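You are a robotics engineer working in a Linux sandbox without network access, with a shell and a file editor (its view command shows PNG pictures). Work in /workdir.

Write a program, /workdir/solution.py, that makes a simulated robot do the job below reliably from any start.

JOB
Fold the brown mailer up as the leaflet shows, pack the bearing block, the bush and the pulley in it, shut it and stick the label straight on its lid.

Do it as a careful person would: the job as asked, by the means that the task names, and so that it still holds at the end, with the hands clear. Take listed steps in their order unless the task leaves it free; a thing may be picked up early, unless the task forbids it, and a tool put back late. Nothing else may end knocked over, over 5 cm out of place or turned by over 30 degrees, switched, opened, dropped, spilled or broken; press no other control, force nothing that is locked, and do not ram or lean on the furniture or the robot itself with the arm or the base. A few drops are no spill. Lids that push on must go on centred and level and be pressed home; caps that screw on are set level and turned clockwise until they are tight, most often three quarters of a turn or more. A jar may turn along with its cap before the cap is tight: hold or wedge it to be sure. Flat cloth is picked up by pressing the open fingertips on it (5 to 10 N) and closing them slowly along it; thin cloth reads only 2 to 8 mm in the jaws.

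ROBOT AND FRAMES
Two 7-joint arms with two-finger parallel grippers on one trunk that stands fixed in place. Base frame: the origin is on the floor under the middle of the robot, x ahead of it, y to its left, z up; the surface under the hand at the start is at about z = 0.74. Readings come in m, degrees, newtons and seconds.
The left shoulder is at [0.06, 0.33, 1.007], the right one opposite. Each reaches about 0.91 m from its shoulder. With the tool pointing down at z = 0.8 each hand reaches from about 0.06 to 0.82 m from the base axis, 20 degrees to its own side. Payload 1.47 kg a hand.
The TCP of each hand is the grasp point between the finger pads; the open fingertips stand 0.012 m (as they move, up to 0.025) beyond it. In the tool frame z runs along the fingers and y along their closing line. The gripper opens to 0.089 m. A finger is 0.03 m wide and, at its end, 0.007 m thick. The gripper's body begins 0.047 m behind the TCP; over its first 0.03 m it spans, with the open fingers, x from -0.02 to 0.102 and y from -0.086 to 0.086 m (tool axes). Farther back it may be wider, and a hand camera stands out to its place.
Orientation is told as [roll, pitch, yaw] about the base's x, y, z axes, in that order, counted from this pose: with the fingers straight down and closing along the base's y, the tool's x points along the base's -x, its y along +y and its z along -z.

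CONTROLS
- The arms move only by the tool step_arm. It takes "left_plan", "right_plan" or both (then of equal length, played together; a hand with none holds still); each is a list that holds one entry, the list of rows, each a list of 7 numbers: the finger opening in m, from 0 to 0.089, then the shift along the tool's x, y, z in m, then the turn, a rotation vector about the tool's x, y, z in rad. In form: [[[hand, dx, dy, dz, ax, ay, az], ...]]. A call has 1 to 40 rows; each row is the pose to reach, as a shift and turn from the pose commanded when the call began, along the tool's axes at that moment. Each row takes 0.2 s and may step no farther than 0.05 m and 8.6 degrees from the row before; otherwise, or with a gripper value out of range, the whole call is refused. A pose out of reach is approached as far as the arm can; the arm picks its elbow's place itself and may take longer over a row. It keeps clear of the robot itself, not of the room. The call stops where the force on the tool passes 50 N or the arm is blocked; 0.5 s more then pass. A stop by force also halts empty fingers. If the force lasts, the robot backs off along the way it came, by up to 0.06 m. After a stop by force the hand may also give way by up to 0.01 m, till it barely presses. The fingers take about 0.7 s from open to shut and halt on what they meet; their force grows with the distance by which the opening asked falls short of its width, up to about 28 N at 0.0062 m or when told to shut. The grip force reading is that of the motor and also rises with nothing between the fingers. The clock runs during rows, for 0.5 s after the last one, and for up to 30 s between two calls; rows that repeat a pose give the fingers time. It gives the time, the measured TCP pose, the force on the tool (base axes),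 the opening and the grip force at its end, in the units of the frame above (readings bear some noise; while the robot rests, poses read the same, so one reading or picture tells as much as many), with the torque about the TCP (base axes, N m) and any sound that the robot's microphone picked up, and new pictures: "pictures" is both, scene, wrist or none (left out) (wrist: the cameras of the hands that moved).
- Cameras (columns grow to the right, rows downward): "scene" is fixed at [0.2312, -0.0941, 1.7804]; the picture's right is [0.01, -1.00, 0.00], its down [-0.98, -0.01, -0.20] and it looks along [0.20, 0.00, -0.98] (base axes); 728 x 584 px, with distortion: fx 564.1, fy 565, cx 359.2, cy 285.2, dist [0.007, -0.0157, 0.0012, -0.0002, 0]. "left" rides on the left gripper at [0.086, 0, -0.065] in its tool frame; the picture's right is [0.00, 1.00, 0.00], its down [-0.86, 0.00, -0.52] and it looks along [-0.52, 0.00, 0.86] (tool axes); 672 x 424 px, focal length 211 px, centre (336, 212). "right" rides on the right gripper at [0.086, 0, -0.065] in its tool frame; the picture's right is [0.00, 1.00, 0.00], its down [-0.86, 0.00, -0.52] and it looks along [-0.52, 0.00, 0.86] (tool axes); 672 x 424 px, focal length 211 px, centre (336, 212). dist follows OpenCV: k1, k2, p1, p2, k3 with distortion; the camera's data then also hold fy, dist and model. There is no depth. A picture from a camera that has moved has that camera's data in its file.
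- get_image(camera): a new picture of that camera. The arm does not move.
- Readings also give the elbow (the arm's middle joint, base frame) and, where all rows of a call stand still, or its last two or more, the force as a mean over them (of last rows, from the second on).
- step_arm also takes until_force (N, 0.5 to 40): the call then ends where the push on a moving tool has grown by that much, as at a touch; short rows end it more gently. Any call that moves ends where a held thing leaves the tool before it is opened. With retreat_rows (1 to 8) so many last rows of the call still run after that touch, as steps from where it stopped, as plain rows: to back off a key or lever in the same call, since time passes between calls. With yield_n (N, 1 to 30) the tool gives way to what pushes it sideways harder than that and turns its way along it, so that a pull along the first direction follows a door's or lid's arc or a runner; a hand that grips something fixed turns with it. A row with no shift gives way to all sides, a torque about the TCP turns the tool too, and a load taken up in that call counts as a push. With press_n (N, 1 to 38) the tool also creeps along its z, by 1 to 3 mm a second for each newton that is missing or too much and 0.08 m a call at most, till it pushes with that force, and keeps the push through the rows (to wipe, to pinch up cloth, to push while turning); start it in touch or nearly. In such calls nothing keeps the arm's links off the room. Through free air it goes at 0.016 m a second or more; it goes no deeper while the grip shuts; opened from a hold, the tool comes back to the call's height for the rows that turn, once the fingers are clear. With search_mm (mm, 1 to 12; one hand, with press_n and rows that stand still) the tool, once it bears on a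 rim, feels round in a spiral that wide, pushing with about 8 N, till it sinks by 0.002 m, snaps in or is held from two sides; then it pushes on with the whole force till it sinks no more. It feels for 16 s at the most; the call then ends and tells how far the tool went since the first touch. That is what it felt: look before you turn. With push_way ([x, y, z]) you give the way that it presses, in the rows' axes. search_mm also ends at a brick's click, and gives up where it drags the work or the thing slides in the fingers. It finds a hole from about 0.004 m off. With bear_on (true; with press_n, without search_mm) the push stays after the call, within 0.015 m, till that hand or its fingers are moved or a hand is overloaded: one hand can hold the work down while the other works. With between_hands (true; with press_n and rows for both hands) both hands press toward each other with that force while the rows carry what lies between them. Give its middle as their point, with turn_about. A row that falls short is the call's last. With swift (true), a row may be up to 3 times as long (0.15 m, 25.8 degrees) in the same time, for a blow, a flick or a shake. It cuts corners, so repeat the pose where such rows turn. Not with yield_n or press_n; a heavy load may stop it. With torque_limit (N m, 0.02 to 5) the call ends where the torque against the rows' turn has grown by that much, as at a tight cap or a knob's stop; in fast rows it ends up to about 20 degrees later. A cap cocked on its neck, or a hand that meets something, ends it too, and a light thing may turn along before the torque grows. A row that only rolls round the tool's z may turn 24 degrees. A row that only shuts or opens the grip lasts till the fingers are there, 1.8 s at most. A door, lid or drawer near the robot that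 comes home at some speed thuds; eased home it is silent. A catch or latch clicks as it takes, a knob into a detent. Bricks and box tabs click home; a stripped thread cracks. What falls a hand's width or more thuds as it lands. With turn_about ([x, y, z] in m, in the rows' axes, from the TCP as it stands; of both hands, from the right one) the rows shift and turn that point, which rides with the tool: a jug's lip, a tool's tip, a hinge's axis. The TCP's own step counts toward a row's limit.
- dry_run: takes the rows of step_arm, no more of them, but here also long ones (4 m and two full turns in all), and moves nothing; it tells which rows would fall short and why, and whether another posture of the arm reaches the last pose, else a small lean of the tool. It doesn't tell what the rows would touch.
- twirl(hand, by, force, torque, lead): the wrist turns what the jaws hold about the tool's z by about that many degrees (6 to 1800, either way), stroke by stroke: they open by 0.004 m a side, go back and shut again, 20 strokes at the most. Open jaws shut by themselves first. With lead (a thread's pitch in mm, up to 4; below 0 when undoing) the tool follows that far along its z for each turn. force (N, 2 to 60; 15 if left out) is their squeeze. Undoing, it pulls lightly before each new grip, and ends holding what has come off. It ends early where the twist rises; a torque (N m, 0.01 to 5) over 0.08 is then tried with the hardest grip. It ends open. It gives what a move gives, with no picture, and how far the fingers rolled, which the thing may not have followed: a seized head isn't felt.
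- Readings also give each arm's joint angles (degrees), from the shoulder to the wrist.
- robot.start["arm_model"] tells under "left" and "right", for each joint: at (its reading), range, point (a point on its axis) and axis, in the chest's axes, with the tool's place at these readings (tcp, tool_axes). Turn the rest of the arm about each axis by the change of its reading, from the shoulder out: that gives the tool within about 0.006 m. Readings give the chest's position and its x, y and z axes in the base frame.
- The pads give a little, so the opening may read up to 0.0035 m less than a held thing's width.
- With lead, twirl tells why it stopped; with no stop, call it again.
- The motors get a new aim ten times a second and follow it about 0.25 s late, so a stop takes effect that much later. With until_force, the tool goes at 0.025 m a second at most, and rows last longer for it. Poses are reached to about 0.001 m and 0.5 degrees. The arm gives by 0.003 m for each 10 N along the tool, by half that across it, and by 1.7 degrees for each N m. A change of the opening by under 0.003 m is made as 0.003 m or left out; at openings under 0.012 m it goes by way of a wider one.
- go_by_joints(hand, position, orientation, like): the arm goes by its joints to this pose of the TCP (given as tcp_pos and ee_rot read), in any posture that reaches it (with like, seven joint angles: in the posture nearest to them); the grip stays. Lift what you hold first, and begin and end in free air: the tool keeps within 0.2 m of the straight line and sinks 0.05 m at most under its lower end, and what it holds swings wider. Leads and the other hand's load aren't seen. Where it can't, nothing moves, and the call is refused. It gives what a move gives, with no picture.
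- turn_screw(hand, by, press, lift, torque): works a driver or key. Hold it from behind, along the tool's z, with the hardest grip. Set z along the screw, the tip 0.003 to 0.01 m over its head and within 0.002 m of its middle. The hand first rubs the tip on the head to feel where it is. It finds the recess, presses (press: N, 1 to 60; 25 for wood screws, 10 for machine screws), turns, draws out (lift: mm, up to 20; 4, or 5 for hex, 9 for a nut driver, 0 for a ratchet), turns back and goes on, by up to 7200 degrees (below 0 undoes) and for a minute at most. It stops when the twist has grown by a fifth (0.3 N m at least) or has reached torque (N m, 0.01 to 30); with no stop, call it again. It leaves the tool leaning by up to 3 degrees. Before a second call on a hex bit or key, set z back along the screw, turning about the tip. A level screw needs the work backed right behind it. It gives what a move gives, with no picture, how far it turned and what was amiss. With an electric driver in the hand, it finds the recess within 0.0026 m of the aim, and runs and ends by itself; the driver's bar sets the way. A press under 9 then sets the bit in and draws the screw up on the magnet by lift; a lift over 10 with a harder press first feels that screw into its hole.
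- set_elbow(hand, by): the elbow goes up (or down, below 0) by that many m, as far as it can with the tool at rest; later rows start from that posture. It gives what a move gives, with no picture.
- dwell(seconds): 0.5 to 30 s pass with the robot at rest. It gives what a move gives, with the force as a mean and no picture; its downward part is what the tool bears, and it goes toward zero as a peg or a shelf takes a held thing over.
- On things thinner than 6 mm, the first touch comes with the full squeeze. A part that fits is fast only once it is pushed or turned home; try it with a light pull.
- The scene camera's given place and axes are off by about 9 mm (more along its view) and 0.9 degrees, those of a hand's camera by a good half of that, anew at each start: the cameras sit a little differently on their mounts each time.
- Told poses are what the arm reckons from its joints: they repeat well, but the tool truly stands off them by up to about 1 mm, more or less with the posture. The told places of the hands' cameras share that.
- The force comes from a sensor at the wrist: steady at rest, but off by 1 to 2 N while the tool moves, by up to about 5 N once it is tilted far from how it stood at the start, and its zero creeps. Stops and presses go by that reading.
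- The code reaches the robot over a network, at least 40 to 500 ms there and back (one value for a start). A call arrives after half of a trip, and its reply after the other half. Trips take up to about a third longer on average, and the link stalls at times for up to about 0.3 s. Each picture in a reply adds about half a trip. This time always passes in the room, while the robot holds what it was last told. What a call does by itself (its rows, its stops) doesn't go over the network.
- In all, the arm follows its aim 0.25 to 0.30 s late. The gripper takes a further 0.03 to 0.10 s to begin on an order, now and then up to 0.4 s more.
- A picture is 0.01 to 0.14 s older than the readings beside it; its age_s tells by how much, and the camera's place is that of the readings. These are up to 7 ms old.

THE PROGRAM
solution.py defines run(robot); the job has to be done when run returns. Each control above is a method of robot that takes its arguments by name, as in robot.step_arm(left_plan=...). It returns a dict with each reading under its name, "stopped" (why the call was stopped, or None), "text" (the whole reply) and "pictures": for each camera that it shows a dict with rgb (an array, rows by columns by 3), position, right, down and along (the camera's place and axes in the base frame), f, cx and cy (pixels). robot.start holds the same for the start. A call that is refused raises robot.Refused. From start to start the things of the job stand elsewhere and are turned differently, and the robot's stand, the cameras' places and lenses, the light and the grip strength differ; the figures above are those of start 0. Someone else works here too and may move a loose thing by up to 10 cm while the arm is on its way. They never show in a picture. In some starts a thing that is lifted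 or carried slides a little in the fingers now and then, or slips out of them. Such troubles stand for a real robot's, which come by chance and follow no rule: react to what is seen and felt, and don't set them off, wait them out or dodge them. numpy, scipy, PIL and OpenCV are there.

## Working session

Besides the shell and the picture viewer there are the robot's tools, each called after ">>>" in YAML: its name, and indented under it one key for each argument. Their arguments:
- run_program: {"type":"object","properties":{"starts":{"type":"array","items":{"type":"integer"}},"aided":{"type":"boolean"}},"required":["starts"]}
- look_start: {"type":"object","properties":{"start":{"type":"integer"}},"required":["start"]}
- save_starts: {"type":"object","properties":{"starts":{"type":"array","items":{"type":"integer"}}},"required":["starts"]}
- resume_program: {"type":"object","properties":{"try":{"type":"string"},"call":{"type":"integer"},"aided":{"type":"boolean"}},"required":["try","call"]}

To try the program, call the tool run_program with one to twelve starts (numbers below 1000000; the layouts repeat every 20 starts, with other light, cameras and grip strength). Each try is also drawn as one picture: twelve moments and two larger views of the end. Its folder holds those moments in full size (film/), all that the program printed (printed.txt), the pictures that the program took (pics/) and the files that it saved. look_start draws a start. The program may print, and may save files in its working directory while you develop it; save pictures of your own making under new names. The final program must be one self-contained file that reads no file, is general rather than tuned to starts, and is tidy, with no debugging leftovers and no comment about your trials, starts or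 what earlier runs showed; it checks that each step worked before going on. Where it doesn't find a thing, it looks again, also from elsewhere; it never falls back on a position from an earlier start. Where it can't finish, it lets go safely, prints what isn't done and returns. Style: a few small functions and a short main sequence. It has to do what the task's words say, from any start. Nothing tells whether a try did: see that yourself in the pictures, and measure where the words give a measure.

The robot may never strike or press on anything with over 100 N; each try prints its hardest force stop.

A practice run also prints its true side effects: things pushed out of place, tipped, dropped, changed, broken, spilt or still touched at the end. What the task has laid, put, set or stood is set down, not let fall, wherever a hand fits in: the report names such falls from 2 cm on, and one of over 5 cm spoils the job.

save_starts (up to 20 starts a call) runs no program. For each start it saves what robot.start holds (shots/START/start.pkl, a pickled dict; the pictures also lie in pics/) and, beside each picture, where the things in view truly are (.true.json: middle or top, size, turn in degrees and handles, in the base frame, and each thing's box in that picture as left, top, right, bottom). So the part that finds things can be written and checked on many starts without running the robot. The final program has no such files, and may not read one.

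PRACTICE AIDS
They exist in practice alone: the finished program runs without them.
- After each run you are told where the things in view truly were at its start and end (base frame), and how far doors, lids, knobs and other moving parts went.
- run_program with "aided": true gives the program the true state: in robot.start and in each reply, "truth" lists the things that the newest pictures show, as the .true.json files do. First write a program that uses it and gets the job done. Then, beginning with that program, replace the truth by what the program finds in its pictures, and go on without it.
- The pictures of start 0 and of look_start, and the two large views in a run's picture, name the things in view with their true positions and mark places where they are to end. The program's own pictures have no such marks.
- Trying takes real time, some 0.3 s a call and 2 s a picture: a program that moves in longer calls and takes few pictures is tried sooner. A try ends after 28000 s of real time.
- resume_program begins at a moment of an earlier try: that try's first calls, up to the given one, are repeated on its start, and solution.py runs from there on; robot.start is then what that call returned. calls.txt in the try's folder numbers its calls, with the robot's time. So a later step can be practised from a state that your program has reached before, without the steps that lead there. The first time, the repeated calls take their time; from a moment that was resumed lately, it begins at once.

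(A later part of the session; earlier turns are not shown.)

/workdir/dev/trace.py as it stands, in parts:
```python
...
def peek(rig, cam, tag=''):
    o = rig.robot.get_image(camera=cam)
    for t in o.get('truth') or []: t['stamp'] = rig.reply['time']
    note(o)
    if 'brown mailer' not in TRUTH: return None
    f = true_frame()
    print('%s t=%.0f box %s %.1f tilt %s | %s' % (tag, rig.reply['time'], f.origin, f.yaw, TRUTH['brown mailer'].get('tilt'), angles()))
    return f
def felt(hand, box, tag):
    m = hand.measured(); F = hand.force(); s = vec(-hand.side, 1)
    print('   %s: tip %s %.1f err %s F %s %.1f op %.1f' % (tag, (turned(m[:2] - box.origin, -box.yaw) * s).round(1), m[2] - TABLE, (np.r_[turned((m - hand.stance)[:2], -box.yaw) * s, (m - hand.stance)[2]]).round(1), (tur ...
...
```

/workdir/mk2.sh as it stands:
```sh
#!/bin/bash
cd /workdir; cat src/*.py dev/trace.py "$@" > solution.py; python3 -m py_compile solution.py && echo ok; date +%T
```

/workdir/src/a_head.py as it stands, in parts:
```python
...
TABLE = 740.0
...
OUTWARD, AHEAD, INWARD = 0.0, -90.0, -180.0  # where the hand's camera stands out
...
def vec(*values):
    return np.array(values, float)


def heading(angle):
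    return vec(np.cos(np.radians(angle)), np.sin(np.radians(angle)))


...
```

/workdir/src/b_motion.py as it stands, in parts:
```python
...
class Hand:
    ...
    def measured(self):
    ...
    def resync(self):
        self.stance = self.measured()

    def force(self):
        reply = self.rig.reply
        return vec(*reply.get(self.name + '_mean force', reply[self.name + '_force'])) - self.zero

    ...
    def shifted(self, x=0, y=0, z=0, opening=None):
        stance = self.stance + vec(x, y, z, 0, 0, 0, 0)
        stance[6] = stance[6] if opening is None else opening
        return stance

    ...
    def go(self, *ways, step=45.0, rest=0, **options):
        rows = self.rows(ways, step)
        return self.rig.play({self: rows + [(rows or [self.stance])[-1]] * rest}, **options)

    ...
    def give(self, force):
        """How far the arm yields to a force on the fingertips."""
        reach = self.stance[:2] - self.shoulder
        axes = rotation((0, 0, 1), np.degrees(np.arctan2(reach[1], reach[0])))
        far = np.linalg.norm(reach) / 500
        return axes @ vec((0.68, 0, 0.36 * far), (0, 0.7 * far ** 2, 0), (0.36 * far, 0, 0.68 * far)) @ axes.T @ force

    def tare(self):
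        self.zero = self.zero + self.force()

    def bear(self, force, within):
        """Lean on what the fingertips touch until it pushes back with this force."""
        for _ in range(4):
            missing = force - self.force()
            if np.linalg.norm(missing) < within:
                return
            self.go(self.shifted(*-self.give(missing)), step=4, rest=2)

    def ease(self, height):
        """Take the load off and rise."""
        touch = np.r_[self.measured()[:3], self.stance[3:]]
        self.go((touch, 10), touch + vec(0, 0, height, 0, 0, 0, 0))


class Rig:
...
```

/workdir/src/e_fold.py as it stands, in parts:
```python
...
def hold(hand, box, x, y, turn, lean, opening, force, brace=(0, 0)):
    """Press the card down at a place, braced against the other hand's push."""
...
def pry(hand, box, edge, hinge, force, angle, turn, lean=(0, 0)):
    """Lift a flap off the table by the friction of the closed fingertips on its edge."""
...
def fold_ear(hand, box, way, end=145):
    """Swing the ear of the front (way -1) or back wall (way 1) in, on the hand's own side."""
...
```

View /workdir/pics/a.png

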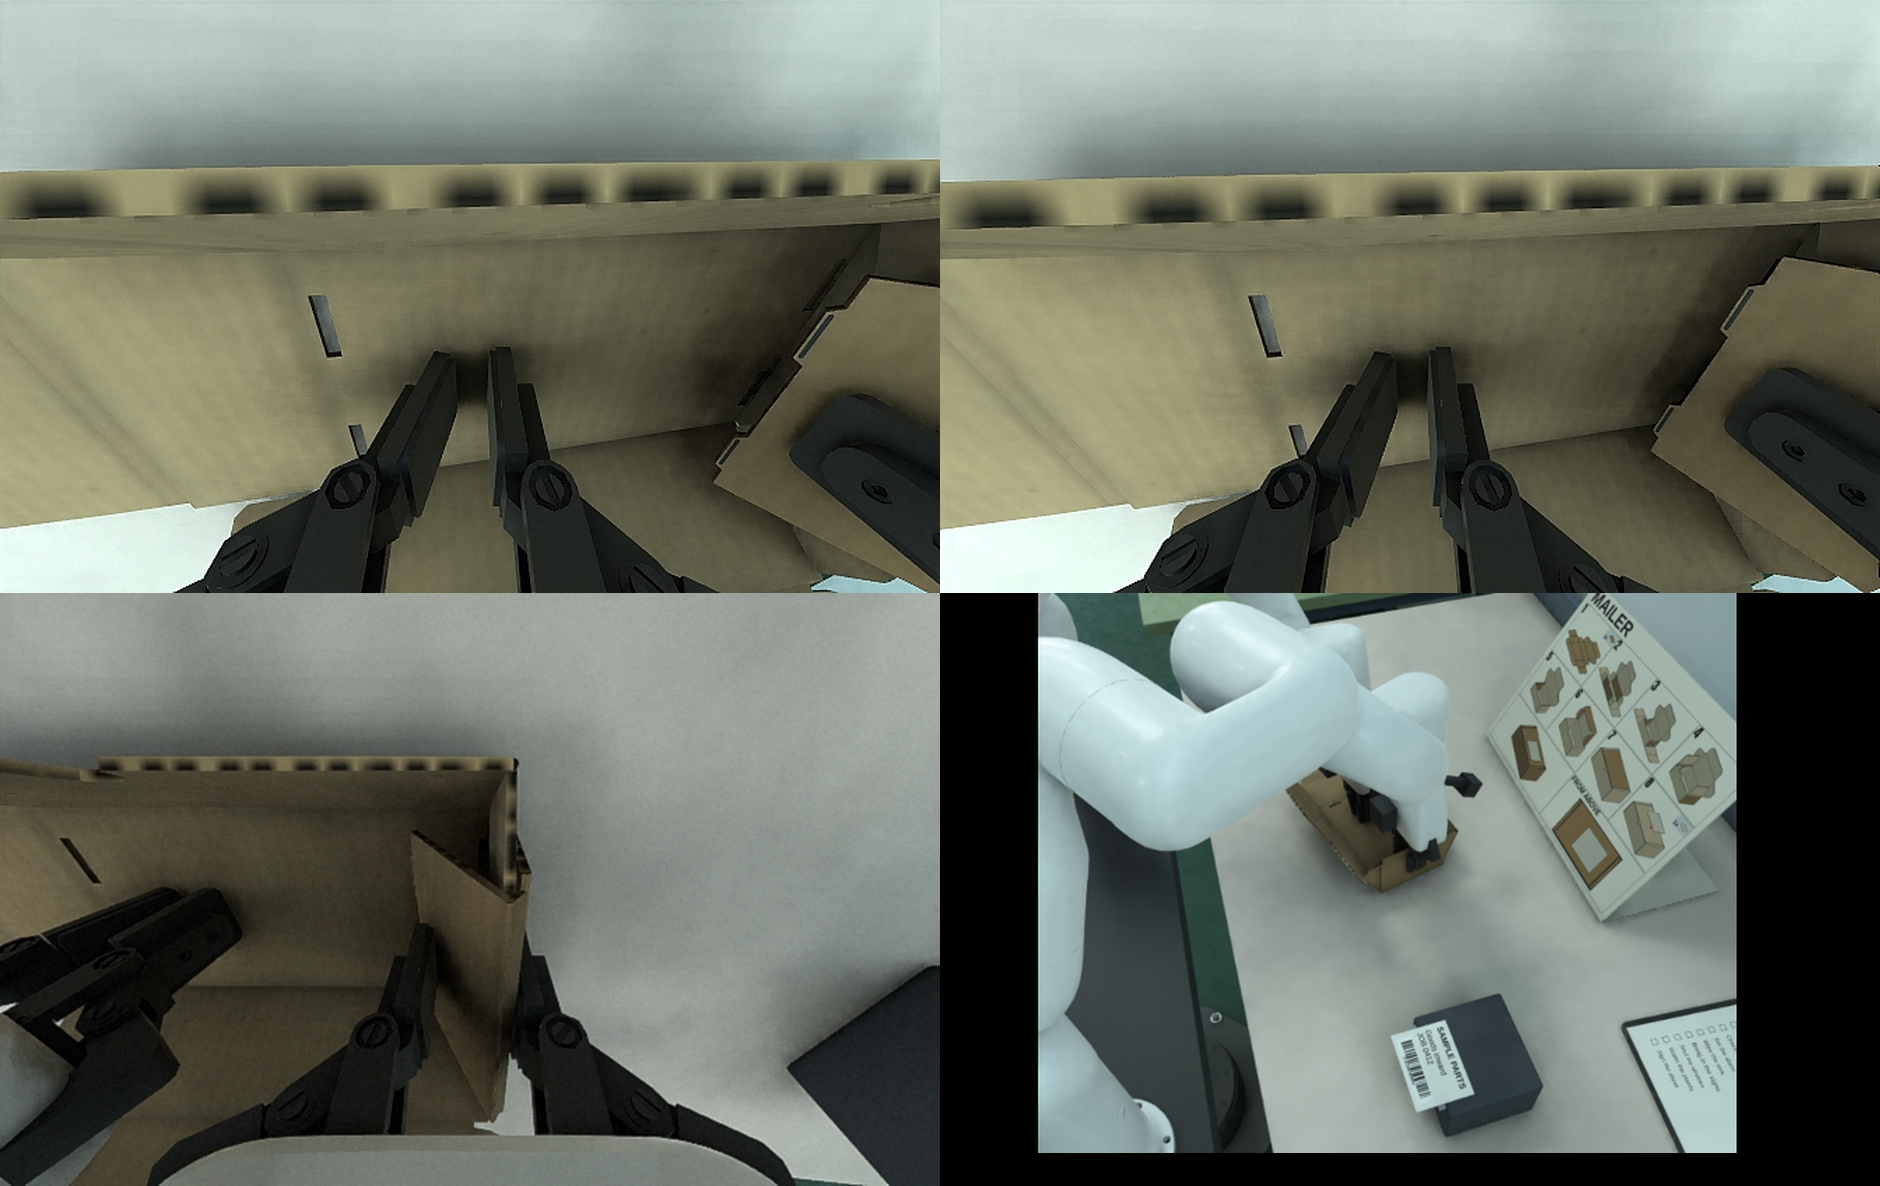

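```bash
cd /workdir; for r in runs/02[0-9]* runs/03[0-8]*; do grep -H -E "fw=1[3-9][0-9]|bw=1[3-9][0-9]" -B1 $r/printed.txt | cut -c6-230 | head -12; done | head -70
```

```text
033_start17/printed.txt-   swept: tip [ 27.8 -12.6] 28.7 err [-2.2  2.4 11.9] F [ 5.7 -5.9] 23.0 op 0.0
033_start17/printed.txt:bent t=92 box [478.  25.] -84.2 tilt 0 | bw=4 fw=143 lfe=-11 lid=-1 rfe=-11
037_start13/printed.txt-   swept: tip [ 71.6 -25.9] 38.0 err [-0.4 -1.3  2. ] F [ 0.  -1.7] 3.2 op 0.0
037_start13/printed.txt:bent t=62 box [539.   2.] 86.0 tilt 0 | bw=23 fw=134
```

```bash
cd /workdir; cat > dev/side.py <<'EOF'
def draw_walls(hand, box):
    def stance(x, z, opening):
        return box.stance(hand, x, 1, z, OUTWARD, (0, 0), opening)
    hand.go(stance(103, 110, 66), stance(103, 74, 66), rest=2)
    hand.tare()
    for x, z, op in ((103, 61, 66), (100, 57, 48), (96, 53, 30), (92, 48, 13)):
        hand.go(stance(x, z, op), step=4, rest=2)
        felt(hand, box, 'draw'); peek(hand.rig, hand.name, '')
    hand.bear(vec(0, 0, 18), 4)
    felt(hand, box, 'drawn')
def roll_stance(hand, box, x, z, opening, lean):
    s = box.stance(hand, x + (7 + opening / 2) * heading(lean)[0], 0, 0, AHEAD, (lean, 0), opening)
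    s[2] = TABLE + z - (7 + opening / 2) * heading(lean)[1]
    return s
def roll_side(hand, box):
    st = lambda *a: roll_stance(hand, box, *a)
    hand.go(st(232, 60, 0, 22), st(230, 9, 0, 22), rest=2); hand.tare()
    hand.go(*[st(*a) for a in ((215, 10, 0, 22), (203, 25, 0, 22), (190, 45, 0, 22), (170, 65, 0, 22), (145, 82, 10, 22), (115, 95, 25, 20), (95, 98, 38, 20), (80, 92, 38, 20), (66, 80, 38, 20), (59, 66, 38, 15), (57, 52, 38, 10))], step=16, rest=1)
    felt(hand, box, 'over'); peek(hand.rig, hand.name, '')
    for a in ((56, 40, 38, 5), (58, 30, 35, 0), (68, 28, 25, 0), (79, 28, 14, 0), (83, 28, 0, 0)):
        hand.go(st(*a), step=12, rest=3)
        felt(hand, box, 'roll %d %d' % a[:2]); print('      grip', hand.rig.reply[hand.name + '_gripper_force'])
        peek(hand.rig, hand.name, '')
def unload(hand, height):
    hand.stance[:3] -= hand.give(hand.force()); hand.ease(height); hand.go(rest=2); hand.resync()
EOF
cat > dev/m3.py <<'EOF'
def run(robot):
    rig = Rig(robot); L, R = rig.left, rig.right
    box = peek(rig, 'right', 'start')
    pry(R, box, (228.3, 0), (165, 0), 10, 64, AHEAD)
    R.go(box.stance(R, 200, 0, 130, AHEAD))
    unload(L, 110)
    L.go(box.stance(L, 200, -30, 130, AHEAD), box.stance(L, 200, -60, 110, OUTWARD, (30, 0)))
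    hold(R, box, 35, 0, AHEAD, (8, 0), 20, 30)
    box = peek(rig, 'right', 'held')
    fold_ear(L, box, -1, 150)
    fold_ear(L, box, 1, 150)
    L.go(box.stance(L, 240, 0, 100, AHEAD))
    box = peek(rig, 'left', 'ears')
    pry(L, box, (228.3, 0), (165, 0), 10, 64, AHEAD)
    L.go(box.stance(L, 200, 0, 130, AHEAD), box.stance(L, 150, 0, 130, OUTWARD))
    box = peek(rig, 'left', 'pried')
    draw_walls(L, box)
EOF
./mk2.sh dev/side.py dev/m3.py
```

```text
ok
09:00:33
```

>>> resume_program:
  try: "039_start16"
  call: 65
  aided: true

```text
start 16: the program ran to its end; ended at 197 s after 47 calls; force stops 0; side effects: ship box is still touched; ship box right front ear is still touched; ship box right back ear is still touched; ship box right dust is still touched; picture: runs/045_start16/film.png
truly, at the start (base frame, m): brown mailer middle [0.513, 0.027, 0.741], turned 136.0 degrees; bearing block middle [0.321, 0.324, 0.748], turned 22.0 degrees; brown mailer inside top [0.51, 0.024, 0.743], turned 136.0 degrees; bush middle [0.435, 0.433, 0.748], turned 132.0 degrees; pulley middle [0.582, 0.345, 0.748], turned -136.0 degrees; label middle [0.416, -0.36, 0.815], turned -90.0 degrees; brown mailer left back ear middle [0.54, -0.116, 0.741], turned to 0.0 degrees (shut 90.0, open 0.0); brown mailer back wall middle [0.454, -0.035, 0.741], turned to -0.0 degrees (shut 90.0, open 0.0); brown mailer left lid wing middle [0.475, -0.171, 0.741], turned to 0.0 degrees (shut 90.0, open 0.0); brown mailer lid middle [0.396, -0.095, 0.741], turned to -0.0 degrees (shut 90.0, open 0.0); brown mailer left outer wall middle [0.607, -0.063, 0.741], turned to -0.0 degrees (shut 90.0, open 0.0); brown mailer left wall top middle [0.632, -0.087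, 0.741], turned to 0.0 degrees (shut 90.0, open 0.0); brown mailer left inner wall middle [0.657, -0.111, 0.741], turned to 0.0 degrees (shut 90.0, open 0.0); brown mailer tuck flap middle [0.34, -0.153, 0.741], turned to -0.0 degrees (shut 90.0, open 0.0); brown mailer left front ear middle [0.657, 0.006, 0.741], turned to -0.0 degrees (shut 90.0, open 0.0); brown mailer right inner wall middle [0.369, 0.165, 0.741], turned to 0.0 degrees (shut 90.0, open 0.0)
truly, at the end (base frame, m): brown mailer middle [0.478, 0.041, 0.741], turned 103.0 degrees; brown mailer inside top [0.474, 0.04, 0.743], turned 103.0 degrees; pulley middle [0.582, 0.345, 0.748], turned -136.0 degrees; label middle [0.416, -0.36, 0.815], turned -90.0 degrees; brown mailer right back ear middle [0.425, 0.128, 0.772], turned to 84.5 degrees (shut 90.0, open 0.0); brown mailer right front ear middle [0.483, 0.141, 0.771], turned to 87.1 degrees (shut 90.0, open 0.0); brown mailer left front ear middle [0.53, -0.05, 0.771], turned to 76.6 degrees (shut 90.0, open 0.0); brown mailer left back ear middle [0.47, -0.065, 0.772], turned to 75.4 degrees (shut 90.0, open 0.0); brown mailer front wall middle [0.529, 0.053, 0.773], turned to 92.6 degrees (shut 90.0, open 0.0); brown mailer back wall middle [0.425, 0.028, 0.773], turned to 89.2 degrees (shut 90.0, open 0.0); brown mailer right outer wall middle [0.447, 0.167, 0.741], turned to 0.0 degrees (shut 90.0, open 0.0); brown mailer right lid wing middle [0.392, 0.134, 0.857], turned to -0.4 degrees (shut 90.0, open 0.0); brown mailer left outer wall middle [0.508, -0.086, 0.742], turned to 0.0 degrees (shut 90.0, open 0.0); brown mailer right wall top middle [0.439, 0.201, 0.742], turned to -0.0 degrees (shut 90.0, open 0.0); brown mailer right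 inner wall middle [0.432, 0.232, 0.755], turned to 25.2 degrees (shut 90.0, open 0.0); brown mailer lid middle [0.417, 0.026, 0.856], turned to -6.9 degrees (shut 90.0, open 0.0)
truly, parts that move: brown mailer left back ear turns from 90 (shut) to 0 (open) degrees: 0 at the start, 0 to 75.4 on the way, 75.4 at the end; brown mailer back wall turns from 90 (shut) to 0 (open) degrees: -0 at the start, -0 to 89.2 on the way, 89.2 at the end; brown mailer left lid wing turns from 90 (shut) to 0 (open) degrees: 0 at the start, 0 to 1.1 on the way, 1.1 at the end; brown mailer lid turns from 90 (shut) to 0 (open) degrees: -0 at the start, -6.9 to 3.2 on the way, -6.9 at the end; brown mailer left outer wall turns from 90 (shut) to 0 (open) degrees: -0 at the start, -0.1 to 0.1 on the way, 0 at the end; brown mailer left wall top turns from 90 (shut) to 0 (open) degrees: 0 at the start, -0.1 to 8.1 on the way, -0.1 at the end; brown mailer left inner wall turns from 90 (shut) to 0 (open) degrees: 0 at the start, 0 to 56.6 on the way, 25 at the end; brown mailer tuck flap turns from 90 (shut) to 0 (open) degrees: -0 at the start, -0 to -0 on the way, -0 at the end
start t=122 box [478.  41.] 103.3 tilt 0 | bw=62 fw=69 lbe=75 lfe=77 lid=3 rbe=-1 rfe=-1
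   bite: tip [234.6  -0. ] -0.2 err [ 6.7 -0.6  0. ] F [8.8 0.4] 1.3 op 0.0
   pried: tip [200.3   0.4] 55.3 err [ 3.9 -3.3  4.8] F [ 5.6 -1. ] 8.0 op 0.0
top t=131 box [478.  41.] 103.3 tilt 0 | bw=62 fw=69 lbe=75 lfe=77 liw=57 llw=1 lwt=8 lid=3 rbe=-1 rfe=-1
   hold: tip [41.6 -0.3] 0.4 err [ -3.4 -11.3  20.6] F [ 0.4 -1.5] 29.2 op 23.1
held t=149 box [478.  41.] 103.3 tilt 0 | bw=62 fw=69 lbe=75 lfe=77 liw=25 llw=1 lid=3 rbe=-1 rfe=-1
   ear: tip [ 77.9 -36. ] 18.5 err [ 0.1 -0.   0.5] F [0.7 0.3] -0.3 op 0.0
ear bent t=153 box [478.  41.] 103.3 tilt 0 | bw=62 fw=67 lbe=75 lfe=77 liw=25 llw=1 lid=3 rbe=-1 rfe=146
   ear: tip [77.5 34.9] 18.4 err [-0.3 -1.1  0.4] F [ 0.7 -0.6] -0.1 op 0.0
ear bent t=161 box [478.  41.] 103.3 tilt 0 | bw=63 fw=67 lbe=75 lfe=77 liw=25 llw=1 lid=3 rbe=144 rfe=77
ears t=167 box [478.  41.] 103.3 tilt 0 | bw=62 fw=67 lbe=75 lfe=77 liw=25 llw=1 lid=3 rbe=76 rfe=77
   bite: tip [234.9  -0.7] -0.5 err [ 3.9 -0.  -0.3] F [10.2  0.4] 2.8 op 0.0
   pried: tip [200.1  -0.4] 55.3 err [ 1.4 -2.5  3.8] F [ 5.7 -0.4] 8.2 op 0.0
top t=177 box [478.  41.] 103.3 tilt 0 | bw=62 fw=67 lbe=75 lfe=77 liw=25 llw=1 lid=3 rbe=76 rfe=77 riw=57 rwt=8
pried t=182 box [478.  41.] 103.3 tilt 0 | bw=62 fw=67 lbe=75 lfe=77 liw=25 llw=1 lid=3 rbe=76 rfe=77 riw=25
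   draw: tip [102.2  -0.9] 63.2 err [-0.8 -1.9  2.2] F [0.7 0.2] 3.9 op 66.3
 t=186 box [478.  41.] 103.3 tilt 0 | bw=64 fw=67 lbe=75 lfe=77 liw=25 llw=1 lid=3 rbe=77 rfe=77 riw=25
   draw: tip [99.9 -0.9] 60.3 err [-0.1 -1.9  3.3] F [1.7 0.2] 5.3 op 47.9
 t=188 box [478.  41.] 103.3 tilt 0 | bw=72 fw=75 lbe=75 lfe=77 liw=25 llw=1 lid=3 rbe=80 rfe=81 riw=25
   draw: tip [95.1 -0.9] 55.9 err [-0.9 -1.9  2.9] F [1.5 0.5] 5.1 op 29.7
 t=190 box [478.  41.] 103.3 tilt 0 | bw=80 fw=84 lbe=75 lfe=77 liw=25 llw=1 lid=3 rbe=85 rfe=87 riw=25
   draw: tip [90.8 -1. ] 51.3 err [-1.2 -2.   3.3] F [1.3 1. ] 6.6 op 12.9
 t=192 box [478.  41.] 103.3 tilt 0 | bw=84 fw=86 lbe=75 lfe=77 liw=25 llw=1 rbe=88 rfe=90 riw=25
   drawn: tip [93.4  2.3] 42.9 err [-3.5 -5.1  9.9] F [ 1. -1.] 16.7 op 15.2
```

```bash
cd /workdir; tail -2 runs/045_start16/calls.txt; cat > dev/m3.py <<'EOF'
def run(robot):
    rig = Rig(robot); L, R = rig.left, rig.right
    box = peek(rig, 'left', 'start')
    unload(R, 150)
    R.go(box.stance(R, 230, 0, 160, AHEAD, (22, 0)))
    box = peek(rig, 'left', 'alone')
    roll_side(R, box)
    peek(rig, 'left', 'clicked')
EOF
./mk2.sh dev/side.py dev/m3.py
```

```text
111 195.9 s step_arm
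112 197.3 s step_arm
ok
09:03:12
```

>>> resume_program:
  try: "045_start16"
  call: 112
  aided: true

```text
start 16: the program ran to its end; ended at 221 s after 19 calls; force stops 0; side effects: ship box right front ear is still touched; ship box left front ear is still touched; ship box right back ear is still touched; ship box left back ear is still touched; ship box right dust is still touched; picture: runs/046_start16/film.png
truly, at the start (base frame, m): brown mailer middle [0.513, 0.027, 0.741], turned 136.0 degrees; bearing block middle [0.321, 0.324, 0.748], turned 22.0 degrees; brown mailer inside top [0.51, 0.024, 0.743], turned 136.0 degrees; bush middle [0.435, 0.433, 0.748], turned 132.0 degrees; pulley middle [0.582, 0.345, 0.748], turned -136.0 degrees; label middle [0.416, -0.36, 0.815], turned -90.0 degrees; brown mailer left back ear middle [0.54, -0.116, 0.741], turned to 0.0 degrees (shut 90.0, open 0.0); brown mailer back wall middle [0.454, -0.035, 0.741], turned to -0.0 degrees (shut 90.0, open 0.0); brown mailer left lid wing middle [0.475, -0.171, 0.741], turned to 0.0 degrees (shut 90.0, open 0.0); brown mailer lid middle [0.396, -0.095, 0.741], turned to -0.0 degrees (shut 90.0, open 0.0); brown mailer left outer wall middle [0.607, -0.063, 0.741], turned to -0.0 degrees (shut 90.0, open 0.0); brown mailer left wall top middle [0.632, -0.087, 0.741], turned to 0.0 degrees (shut 90.0, open 0.0); brown mailer left inner wall middle [0.657, -0.111, 0.741], turned to 0.0 degrees (shut 90.0, open 0.0); brown mailer tuck flap middle [0.34, -0.153, 0.741], turned to -0.0 degrees (shut 90.0, open 0.0); brown mailer left front ear middle [0.657, 0.006, 0.741], turned to -0.0 degrees (shut 90.0, open 0.0); brown mailer right inner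 wall middle [0.369, 0.165, 0.741], turned to 0.0 degrees (shut 90.0, open 0.0)
truly, at the end (base frame, m): brown mailer middle [0.478, 0.041, 0.741], turned 104.0 degrees; brown mailer inside top [0.474, 0.04, 0.743], turned 104.0 degrees; label middle [0.416, -0.36, 0.815], turned -90.0 degrees; brown mailer left front ear middle [0.529, -0.036, 0.772], turned to 111.0 degrees (shut 90.0, open 0.0); brown mailer left back ear middle [0.466, -0.051, 0.772], turned to 111.2 degrees (shut 90.0, open 0.0); brown mailer right back ear middle [0.425, 0.128, 0.772], turned to 85.0 degrees (shut 90.0, open 0.0); brown mailer right front ear middle [0.485, 0.141, 0.772], turned to 87.6 degrees (shut 90.0, open 0.0); brown mailer left outer wall middle [0.508, -0.086, 0.742], turned to 0.1 degrees (shut 90.0, open 0.0); brown mailer right outer wall middle [0.447, 0.167, 0.742], turned to 0.8 degrees (shut 90.0, open 0.0); brown mailer right lid wing middle [0.392, 0.133, 0.857], turned to -0.4 degrees (shut 90.0, open 0.0); brown mailer left lid wing middle [0.444, -0.081, 0.857], turned to 1.0 degrees (shut 90.0, open 0.0); brown mailer left wall top middle [0.516, -0.12, 0.742], turned to -0.4 degrees (shut 90.0, open 0.0); brown mailer right wall top middle [0.439, 0.201, 0.742], turned to -0.0 degrees (shut 90.0, open 0.0); brown mailer front wall middle [0.53, 0.053, 0.773], turned to 89.7 degrees (shut 90.0, open 0.0); brown mailer back wall middle [0.424, 0.028, 0.773], turned to 88.3 degrees (shut 90.0, open 0.0); brown mailer left inner wall middle [0.523, -0.147, 0.761], turned to 38.2 degrees (shut 90.0, open 0.0)
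truly, parts that move: brown mailer left back ear turns from 90 (shut) to 0 (open) degrees: 0 at the start, 0 to 115 on the way, 111.2 at the end; brown mailer back wall turns from 90 (shut) to 0 (open) degrees: -0 at the start, -0 to 89.3 on the way, 88.3 at the end; brown mailer left lid wing turns from 90 (shut) to 0 (open) degrees: 0 at the start, 0 to 1.1 on the way, 1 at the end; brown mailer lid turns from 90 (shut) to 0 (open) degrees: -0 at the start, -6.9 to 3.2 on the way, -6.9 at the end; brown mailer left outer wall turns from 90 (shut) to 0 (open) degrees: -0 at the start, -0.1 to 0.1 on the way, 0.1 at the end; brown mailer left wall top turns from 90 (shut) to 0 (open) degrees: 0 at the start, -0.4 to 8.1 on the way, -0.4 at the end; brown mailer left inner wall turns from 90 (shut) to 0 (open) degrees: 0 at the start, 0 to 56.6 on the way, 38.2 at the end; brown mailer tuck flap turns from 90 (shut) to 0 (open) degrees: -0 at the start, -0 to -0 on the way, -0 at the end
start t=197 box [478.  41.] 103.3 tilt 0 | bw=89 fw=93 lbe=75 lfe=77 lid=-7 rbe=84 rfe=87 riw=25
alone t=203 box [478.  41.] 103.3 tilt 0 | bw=89 fw=92 lbe=75 lfe=77 liw=25 llw=1 lid=-7 rbe=84 rfe=87 riw=25
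   over: tip [85.2 -0.7] 52.0 err [ 2.6 -0.7  4.6] F [4.  3.1] 7.8 op 39.3
 t=210 box [478.  41.] 103.5 tilt 0 | bw=89 fw=91 lbe=87 lfe=88 liw=25 llw=1 lid=-7 rbe=85 rfe=88 riw=25 row=1
   roll 56 40: tip [82.2 -1.2] 40.3 err [ 0.3 -1.2  2.6] F [1.2 0.8] 3.5 op 39.9
      grip 0.5
 t=212 box [478.  41.] 103.5 tilt 0 | bw=89 fw=91 lbe=103 lfe=104 liw=25 llw=1 lid=-7 rbe=85 rfe=88 riw=25 row=1
   roll 58 30: tip [82.7 -1. ] 32.5 err [ 0.2 -1.   2.5] F [ 0.8 -0. ] 3.7 op 37.6
      grip 0.7
 t=214 box [478.  41.] 103.5 tilt 0 | bw=89 fw=91 lbe=111 lfe=113 liw=25 llw=1 lid=-7 rbe=85 rfe=88 riw=25 row=1
   roll 68 28: tip [83.6 -0.4] 31.9 err [-3.9 -0.4  3.9] F [-3.2  2.2] 6.3 op 31.4
      grip 8.0
 t=216 box [478.  41.] 103.5 tilt 0 | bw=89 fw=91 lbe=115 lfe=115 liw=25 llw=1 lid=-7 rbe=85 rfe=88 riw=25 row=1
   roll 79 28: tip [86.1 -0.5] 32.7 err [-6.9 -0.5  4.7] F [-6.8  1.6] 6.4 op 30.0
      grip 15.2
 t=218 box [478.  41.] 103.5 tilt 0 | bw=88 fw=90 lbe=111 lfe=111 liw=25 llw=1 lid=-7 rbe=85 rfe=88 riw=25 row=1
   roll 83 28: tip [86.2 -0.5] 33.4 err [-3.8 -0.5  5.4] F [-3.1  2.2] 7.7 op 30.0
      grip 15.6
 t=220 box [478.  41.] 103.5 tilt 0 | bw=88 fw=90 lbe=111 lfe=111 liw=25 llw=1 lid=-7 rbe=85 rfe=88 riw=25 row=1
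clicked t=220 box [478.  41.] 103.5 tilt 0 | bw=88 fw=90 lbe=111 lfe=111 liw=25 llw=1 lid=-7 rbe=85 rfe=88 riw=25 row=1
```

```bash
cd /workdir; python3 - <<'EOF'
import re
s=open('dev/side.py').read()
s=s.replace("""    hand.go(st(232, 60, 0, 22), st(230, 9, 0, 22), rest=2); hand.tare()
    hand.go(*[st(*a) for a in ((215, 10, 0, 22), (203, 25, 0, 22), (190, 45, 0, 22), (170, 65, 0, 22), (145, 82, 10, 22),""","""    hand.go(st(205, 130, 0, 15), st(205, 45, 0, 22), rest=2); hand.tare()
    hand.go(*[st(*a) for a in ((185, 48, 0, 22), (165, 62, 0, 22), (140, 80, 10, 22),""")
s+='''
def lift_flap(hand, box):
    def stance(x, z, opening):
        return box.stance(hand, x, 0, z, AHEAD, (0, 0), opening)
    def straddle(angle):
        gap = 61 * heading(angle)[0] + 4
        return stance(166.5 + gap / 2, 61 * heading(angle)[1] - 21, gap)
    hand.go(stance(199, 70, 70), stance(199, 5, 70), rest=2); hand.tare()
    hand.go(*[straddle(a) for a in (25, 40, 55, 70, 80)], stance(168.3, 39, 0), step=10, rest=3)
    felt(hand, box, 'pinched'); print('      grip', hand.rig.reply[hand.name + '_gripper_force']); peek(hand.rig, hand.name, '')
    hand.go(*[stance(98.3 + 70 * heading(a)[0], 39 + 70 * heading(a)[1], 0) for a in range(10, 71, 10)], step=14, rest=2)
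    felt(hand, box, 'lifted'); peek(hand.rig, hand.name, '')
    hand.go(hand.shifted(opening=30), hand.shifted(z=35, opening=30))
    peek(hand.rig, hand.name, 'let go')
'''
open('dev/side.py','w').write(s)
EOF
cat > dev/m3.py <<'EOF'
def run(robot):
    rig = Rig(robot); L, R = rig.left, rig.right
    box = peek(rig, 'left', 'start')
    unload(R, 150)
    R.go(box.stance(R, 200, 0, 160, AHEAD))
    box = peek(rig, 'left', 'alone')
    lift_flap(R, box)
    roll_side(R, box)
    peek(rig, 'left', 'clicked')
EOF
./mk2.sh dev/side.py dev/m3.py
```

```text
ok
09:07:41
```

>>> resume_program:
  try: "045_start16"
  call: 112
  aided: true

```text
start 16: the program ran to its end; ended at 233 s after 27 calls; force stops 0; side effects: ship box right front ear is still touched; ship box right back ear is still touched; ship box left side is still touched; ship box left inner is still touched; ship box lid is still touched; ship box right dust is still touched; picture: runs/047_start16/film.png
truly, at the start (base frame, m): brown mailer middle [0.513, 0.027, 0.741], turned 136.0 degrees; bearing block middle [0.321, 0.324, 0.748], turned 22.0 degrees; brown mailer inside top [0.51, 0.024, 0.743], turned 136.0 degrees; bush middle [0.435, 0.433, 0.748], turned 132.0 degrees; pulley middle [0.582, 0.345, 0.748], turned -136.0 degrees; label middle [0.416, -0.36, 0.815], turned -90.0 degrees; brown mailer left back ear middle [0.54, -0.116, 0.741], turned to 0.0 degrees (shut 90.0, open 0.0); brown mailer back wall middle [0.454, -0.035, 0.741], turned to -0.0 degrees (shut 90.0, open 0.0); brown mailer left lid wing middle [0.475, -0.171, 0.741], turned to 0.0 degrees (shut 90.0, open 0.0); brown mailer lid middle [0.396, -0.095, 0.741], turned to -0.0 degrees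 (shut 90.0, open 0.0); brown mailer left outer wall middle [0.607, -0.063, 0.741], turned to -0.0 degrees (shut 90.0, open 0.0); brown mailer left wall top middle [0.632, -0.087, 0.741], turned to 0.0 degrees (shut 90.0, open 0.0); brown mailer left inner wall middle [0.657, -0.111, 0.741], turned to 0.0 degrees (shut 90.0, open 0.0); brown mailer tuck flap middle [0.34, -0.153, 0.741], turned to -0.0 degrees (shut 90.0, open 0.0); brown mailer left front ear middle [0.657, 0.006, 0.741], turned to -0.0 degrees (shut 90.0, open 0.0); brown mailer right inner wall middle [0.369, 0.165, 0.741], turned to 0.0 degrees (shut 90.0, open 0.0)
truly, at the end (base frame, m): brown mailer middle [0.479, 0.042, 0.741], turned 104.0 degrees; brown mailer inside top [0.475, 0.041, 0.743], turned 104.0 degrees; label middle [0.416, -0.36, 0.815], turned -90.0 degrees; brown mailer left wall top middle [0.501, -0.051, 0.807], turned to 47.0 degrees (shut 90.0, open 0.0); brown mailer left inner wall middle [0.5, -0.045, 0.778], turned to 126.2 degrees (shut 90.0, open 0.0); brown mailer left outer wall middle [0.502, -0.053, 0.773], turned to 90.5 degrees (shut 90.0, open 0.0); brown mailer left front ear middle [0.532, -0.043, 0.773], turned to 90.0 degrees (shut 90.0, open 0.0); brown mailer right back ear middle [0.425, 0.129, 0.773], turned to 84.5 degrees (shut 90.0, open 0.0); brown mailer right front ear middle [0.486, 0.143, 0.773], turned to 87.5 degrees (shut 90.0, open 0.0); brown mailer right outer wall middle [0.447, 0.168, 0.742], turned to 0.8 degrees (shut 90.0, open 0.0); brown mailer right lid wing middle [0.392, 0.134, 0.857], turned to -0.4 degrees (shut 90.0, open 0.0); brown mailer left lid wing middle [0.446, -0.08, 0.857], turned to 1.0 degrees (shut 90.0,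 open 0.0); brown mailer right wall top middle [0.439, 0.202, 0.742], turned to -0.0 degrees (shut 90.0, open 0.0); brown mailer back wall middle [0.425, 0.029, 0.773], turned to 87.4 degrees (shut 90.0, open 0.0); brown mailer front wall middle [0.533, 0.055, 0.773], turned to 87.1 degrees (shut 90.0, open 0.0); brown mailer right inner wall middle [0.432, 0.232, 0.756], turned to 25.2 degrees (shut 90.0, open 0.0)
truly, parts that move: brown mailer left back ear turns from 90 (shut) to 0 (open) degrees: 0 at the start, 0 to 90 on the way, 90 at the end; brown mailer back wall turns from 90 (shut) to 0 (open) degrees: -0 at the start, -0 to 89.3 on the way, 87.4 at the end; brown mailer left lid wing turns from 90 (shut) to 0 (open) degrees: 0 at the start, 0 to 1.1 on the way, 1 at the end; brown mailer lid turns from 90 (shut) to 0 (open) degrees: -0 at the start, -6.9 to -0 on the way, -1.4 at the end; brown mailer left outer wall turns from 90 (shut) to 0 (open) degrees: -0 at the start, -0 to 90.5 on the way, 90.5 at the end; brown mailer left wall top turns from 90 (shut) to 0 (open) degrees: 0 at the start, -0.9 to 47 on the way, 47 at the end; brown mailer left inner wall turns from 90 (shut) to 0 (open) degrees: 0 at the start, 0 to 139.5 on the way, 126.2 at the end; brown mailer tuck flap turns from 90 (shut) to 0 (open) degrees: -0 at the start, -0 to -0 on the way, -0 at the end
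start t=197 box [478.  41.] 103.3 tilt 0 | bw=89 fw=93 lbe=75 lfe=77 lid=-7 rbe=84 rfe=87 riw=25
alone t=203 box [478.  41.] 103.3 tilt 0 | bw=89 fw=92 lbe=75 lfe=77 liw=25 llw=1 lid=-7 rbe=84 rfe=87 riw=25
   pinched: tip [168.1   0.7] 39.8 err [-0.2  0.7  0.8] F [-0.2  1.5] 0.8 op 3.3
      grip 22.9
 t=209 box [478.  41.] 103.3 tilt 0 | bw=89 fw=92 lbe=75 lfe=77 liw=77 llw=1 lwt=12 lid=-7 rbe=85 rfe=87 riw=25
   lifted: tip [123.2   1.1] 104.9 err [0.9 1.1 0.1] F [2.1 0.8] 0.4 op 3.3
 t=212 box [477.  41.] 103.3 tilt 1 | bw=87 fw=92 lbe=87 lfe=87 liw=23 llw=1 low=68 lwt=-1 lid=-7 rbe=86 rfe=89 riw=25 row=2
let go t=214 box [477.  41.] 103.3 tilt 0 | bw=87 fw=87 lbe=87 lfe=87 liw=39 llw=1 low=68 lwt=1 lid=-1 rbe=86 rfe=89 riw=25 row=1
   over: tip [82.5  0.4] 48.6 err [-0.1  0.4  1.1] F [-0.2  0.6] 1.9 op 38.0
 t=220 box [477.  41.] 103.2 tilt 0 | bw=87 fw=87 lbe=89 lfe=89 liw=109 llw=1 low=89 lwt=12 lid=-1 rbe=86 rfe=88 riw=25 row=1
   roll 56 40: tip [82.5  0.6] 38.4 err [0.6 0.6 0.7] F [0.7 0.2] 2.1 op 38.3
      grip 0.6
 t=222 box [477.  41.] 103.3 tilt 0 | bw=87 fw=87 lbe=89 lfe=89 liw=124 llw=1 low=87 lwt=10 lid=-1 rbe=85 rfe=88 riw=25 row=1
   roll 58 30: tip [82.7  0.6] 30.2 err [0.2 0.6 0.2] F [1.3 1. ] 1.7 op 33.7
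      grip 1.5
 t=224 box [477.  41.] 103.3 tilt 0 | bw=87 fw=87 lbe=90 lfe=90 liw=135 llw=1 low=90 lwt=9 lid=-1 rbe=85 rfe=88 riw=25 row=1
  >> t=228 stopped in row 4 (right hand): the held thing left the tool; the commanded pose is now the measured one
   roll 68 28: tip [86.7 -0.4] 28.4 err [-0.8 -0.4  0.4] F [0.7 1.3] 2.1 op 26.4
      grip 2.5
 t=228 box [478.  41.] 103.9 tilt 0 | bw=87 fw=87 lbe=90 lfe=90 liw=139 llw=1 low=90 lwt=13 lid=-1 rbe=84 rfe=87 riw=25 row=1
   roll 79 28: tip [91.9 -0.4] 28.3 err [-1.1 -0.4  0.3] F [-0.8  0.8] 3.2 op 19.1
      grip 12.2
 t=230 box [479.  39.] 103.9 tilt 0 | bw=87 fw=87 lbe=90 lfe=90 liw=133 llw=1 low=90 lwt=30 lid=-1 rbe=82 rfe=85 riw=25 row=1
   roll 83 28: tip [92.3 -0.9] 28.6 err [ 2.3 -0.9  0.6] F [3.6 0.9] 3.4 op 14.5
      grip 20.8
 t=232 box [479.  41.] 103.9 tilt 0 | bw=87 fw=87 lbe=90 lfe=90 liw=128 llw=1 low=90 lwt=44 lid=-1 rbe=84 rfe=87 riw=25 row=1
clicked t=232 box [479.  42.] 103.9 tilt 0 | bw=87 fw=87 lbe=90 lfe=90 liw=127 llw=1 low=90 lwt=46 lid=-1 rbe=84 rfe=87 riw=25 row=1
```

```bash
cd /workdir; tail -14 runs/047_start16/calls.txt; cat > dev/m3.py <<'EOF'
def run(robot):
    rig = Rig(robot); L, R = rig.left, rig.right
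    box = peek(rig, 'right', 'start')
    hand = R; hand.zero = vec(0.5, 0.3, 0.5)
    for x, z, op in ((88, 27, 24), (91.5, 23, 17), (94, 18, 12), (95, 13, 6), (95, 8, 0)):
        hand.go(box.stance(hand, x, 0, z, AHEAD, (0, 0), op), step=3, rest=2)
        felt(hand, box, 'roll %d %d' % (x, z)); print('      grip', hand.rig.reply[hand.name + '_gripper_force'])
        peek(hand.rig, hand.name, '')
    hand.go(hand.shifted(opening=25), rest=3)
    peek(hand.rig, hand.name, 'opened')
EOF
./mk2.sh dev/side.py dev/m3.py
```

```text
126 220.3 s step_arm
127 220.6 s get_image
128 222.4 s step_arm
129 222.7 s get_image
130 224.4 s step_arm
131 224.6 s get_image
132 227.5 s step_arm
133 228.5 s step_arm
134 228.7 s get_image
135 230.4 s step_arm
136 230.6 s get_image
137 232.3 s step_arm
138 232.7 s get_image
139 233.1 s get_image
ok
09:10:29
```

>>> resume_program:
  try: "047_start16"
  call: 130
  aided: true

```text
start 16: the program ran to its end; ended at 238 s after 13 calls; force stops 0; side effects: ship box right front ear is still touched; ship box left inner is still touched; ship box right dust is still touched; ship box right back ear is still touched; picture: runs/048_start16/film.png
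truly, at the start (base frame, m): brown mailer middle [0.513, 0.027, 0.741], turned 136.0 degrees; bearing block middle [0.321, 0.324, 0.748], turned 22.0 degrees; brown mailer inside top [0.51, 0.024, 0.743], turned 136.0 degrees; bush middle [0.435, 0.433, 0.748], turned 132.0 degrees; pulley middle [0.582, 0.345, 0.748], turned -136.0 degrees; label middle [0.416, -0.36, 0.815], turned -90.0 degrees; brown mailer left back ear middle [0.54, -0.116, 0.741], turned to 0.0 degrees (shut 90.0, open 0.0); brown mailer back wall middle [0.454, -0.035, 0.741], turned to -0.0 degrees (shut 90.0, open 0.0); brown mailer left lid wing middle [0.475, -0.171, 0.741], turned to 0.0 degrees (shut 90.0, open 0.0); brown mailer lid middle [0.396, -0.095, 0.741], turned to -0.0 degrees (shut 90.0, open 0.0); brown mailer left outer wall middle [0.607, -0.063, 0.741], turned to -0.0 degrees (shut 90.0, open 0.0); brown mailer left wall top middle [0.632, -0.087, 0.741], turned to 0.0 degrees (shut 90.0, open 0.0); brown mailer left inner wall middle [0.657, -0.111, 0.741], turned to 0.0 degrees (shut 90.0, open 0.0); brown mailer tuck flap middle [0.34, -0.153, 0.741], turned to -0.0 degrees (shut 90.0, open 0.0); brown mailer left front ear middle [0.657, 0.006, 0.741], turned to -0.0 degrees (shut 90.0, open 0.0); brown mailer right inner wall middle [0.369, 0.165, 0.741], turned to 0.0 degrees (shut 90.0, open 0.0)
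truly, at the end (base frame, m): brown mailer middle [0.477, 0.041, 0.741], turned 103.0 degrees; brown mailer inside top [0.474, 0.04, 0.743], turned 103.0 degrees; pulley middle [0.582, 0.345, 0.748], turned -136.0 degrees; label middle [0.416, -0.36, 0.815], turned -90.0 degrees; brown mailer left outer wall middle [0.5, -0.054, 0.773], turned to 90.1 degrees (shut 90.0, open 0.0); brown mailer left inner wall middle [0.498, -0.045, 0.778], turned to 121.8 degrees (shut 90.0, open 0.0); brown mailer left back ear middle [0.469, -0.059, 0.773], turned to 89.7 degrees (shut 90.0, open 0.0); brown mailer left front ear middle [0.53, -0.044, 0.773], turned to 89.7 degrees (shut 90.0, open 0.0); brown mailer left wall top middle [0.5, -0.052, 0.807], turned to 48.8 degrees (shut 90.0, open 0.0); brown mailer right back ear middle [0.424, 0.128, 0.773], turned to 84.3 degrees (shut 90.0, open 0.0); brown mailer right front ear middle [0.486, 0.142, 0.773], turned to 86.9 degrees (shut 90.0, open 0.0); brown mailer right outer wall middle [0.447, 0.167, 0.742], turned to 0.8 degrees (shut 90.0, open 0.0); brown mailer right lid wing middle [0.393, 0.134, 0.857], turned to -0.4 degrees (shut 90.0, open 0.0); brown mailer right wall top middle [0.439, 0.201, 0.742], turned to -0.0 degrees (shut 90.0, open 0.0); brown mailer left lid wing middle [0.444, -0.08, 0.857], turned to 1.0 degrees (shut 90.0, open 0.0); brown mailer back wall middle [0.423, 0.028, 0.773], turned to 87.3 degrees (shut 90.0, open 0.0)
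truly, parts that move: brown mailer left back ear turns from 90 (shut) to 0 (open) degrees: 0 at the start, 0 to 90.1 on the way, 89.7 at the end; brown mailer back wall turns from 90 (shut) to 0 (open) degrees: -0 at the start, -0 to 89.3 on the way, 87.3 at the end; brown mailer left lid wing turns from 90 (shut) to 0 (open) degrees: 0 at the start, 0 to 1.1 on the way, 1 at the end; brown mailer lid turns from 90 (shut) to 0 (open) degrees: -0 at the start, -6.9 to -0 on the way, -1.4 at the end; brown mailer left outer wall turns from 90 (shut) to 0 (open) degrees: -0 at the start, -0 to 90.4 on the way, 90.1 at the end; brown mailer left wall top turns from 90 (shut) to 0 (open) degrees: 0 at the start, -0.9 to 60.1 on the way, 48.8 at the end; brown mailer left inner wall turns from 90 (shut) to 0 (open) degrees: 0 at the start, 0 to 140 on the way, 121.8 at the end; brown mailer tuck flap turns from 90 (shut) to 0 (open) degrees: -0 at the start, -0 to -0 on the way, -0 at the end
start t=224 box [477.  41.] 103.3 tilt 0 | bw=87 lbe=90 lfe=90 liw=135 llw=1 low=90 lwt=9 rbe=85 rfe=88 row=1
   roll 88 27: tip [86.6 -0.9] 29.3 err [-1.4 -0.9  2.3] F [0.7 1.2] 4.6 op 26.1
      grip 5.7
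 t=226 box [477.  41.] 103.3 tilt 0 | bw=87 fw=87 lbe=90 lfe=90 liw=140 llw=1 low=90 lwt=12 rbe=85 rfe=88 row=1
   roll 91 23: tip [89.2 -1. ] 27.6 err [-2.3 -1.   4.6] F [0.3 2.4] 7.5 op 21.1
      grip 10.0
 t=229 box [477.  41.] 103.3 tilt 0 | bw=87 fw=87 lbe=90 lfe=90 liw=134 llw=1 low=90 lwt=26 rbe=85 rfe=88 row=1
   roll 94 18: tip [92.3 -1.1] 24.1 err [-1.7 -1.1  6.1] F [1.  4.2] 11.2 op 14.9
      grip 6.7
 t=231 box [477.  41.] 103.3 tilt 0 | bw=87 fw=87 lbe=90 lfe=90 liw=126 llw=1 low=90 lwt=45 rbe=85 rfe=87 row=1
   roll 95 13: tip [94.7 -1.8] 20.7 err [-0.3 -1.8  7.7] F [3.9 6.4] 15.6 op 9.6
      grip 9.4
 t=233 box [477.  41.] 103.3 tilt 0 | bw=87 fw=87 lbe=90 lfe=90 liw=121 llw=1 low=90 lwt=58 rbe=84 rfe=87 row=1
   roll 95 8: tip [95.1 -2. ] 20.3 err [ 0.1 -2.  12.3] F [4.9 8.2] 23.1 op 9.2
      grip 25.8
 t=235 box [477.  41.] 103.5 tilt 0 | bw=87 fw=87 lbe=90 lfe=90 liw=120 llw=1 low=90 lwt=60 rbe=84 rfe=87 row=1
opened t=238 box [477.  41.] 103.3 tilt 0 | bw=87 fw=87 lbe=90 lfe=90 liw=122 llw=1 low=90 lwt=49 rbe=84 rfe=87 row=1
```

```bash
cd /workdir; cat > dev/m3.py <<'EOF'
def run(robot):
    rig = Rig(robot); L, R = rig.left, rig.right
    box = peek(rig, 'right', 'start')
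    hand = R; hand.zero = vec(0.5, 0.3, 0.5)
    st = lambda x, z, op: box.stance(hand, x, 0, z, AHEAD, (0, 0), op)
    hand.go(st(88, 31, 24), st(92, 31, 16), st(95, 31, 12), st(95, 31, 4), step=3, rest=3)
    felt(hand, box, 'pinched'); print('      grip', hand.rig.reply[hand.name + '_gripper_force']); peek(hand.rig, hand.name, '')
    for f in (15, 22, 28, 33, 38):
        hand.go(hand.shifted(*-hand.give(vec(0, 0, f) - hand.force())), step=3, rest=3)
        felt(hand, box, 'press %d' % f); print('      grip', hand.rig.reply[hand.name + '_gripper_force'])
        peek(hand.rig, hand.name, '')
    hand.go((np.r_[hand.measured()[:3], hand.stance[3:]], 8))
    hand.go(hand.shifted(opening=25), rest=3)
    peek(hand.rig, hand.name, 'opened')
EOF
./mk2.sh dev/side.py dev/m3.py
```

```text
ok
09:15:05
```

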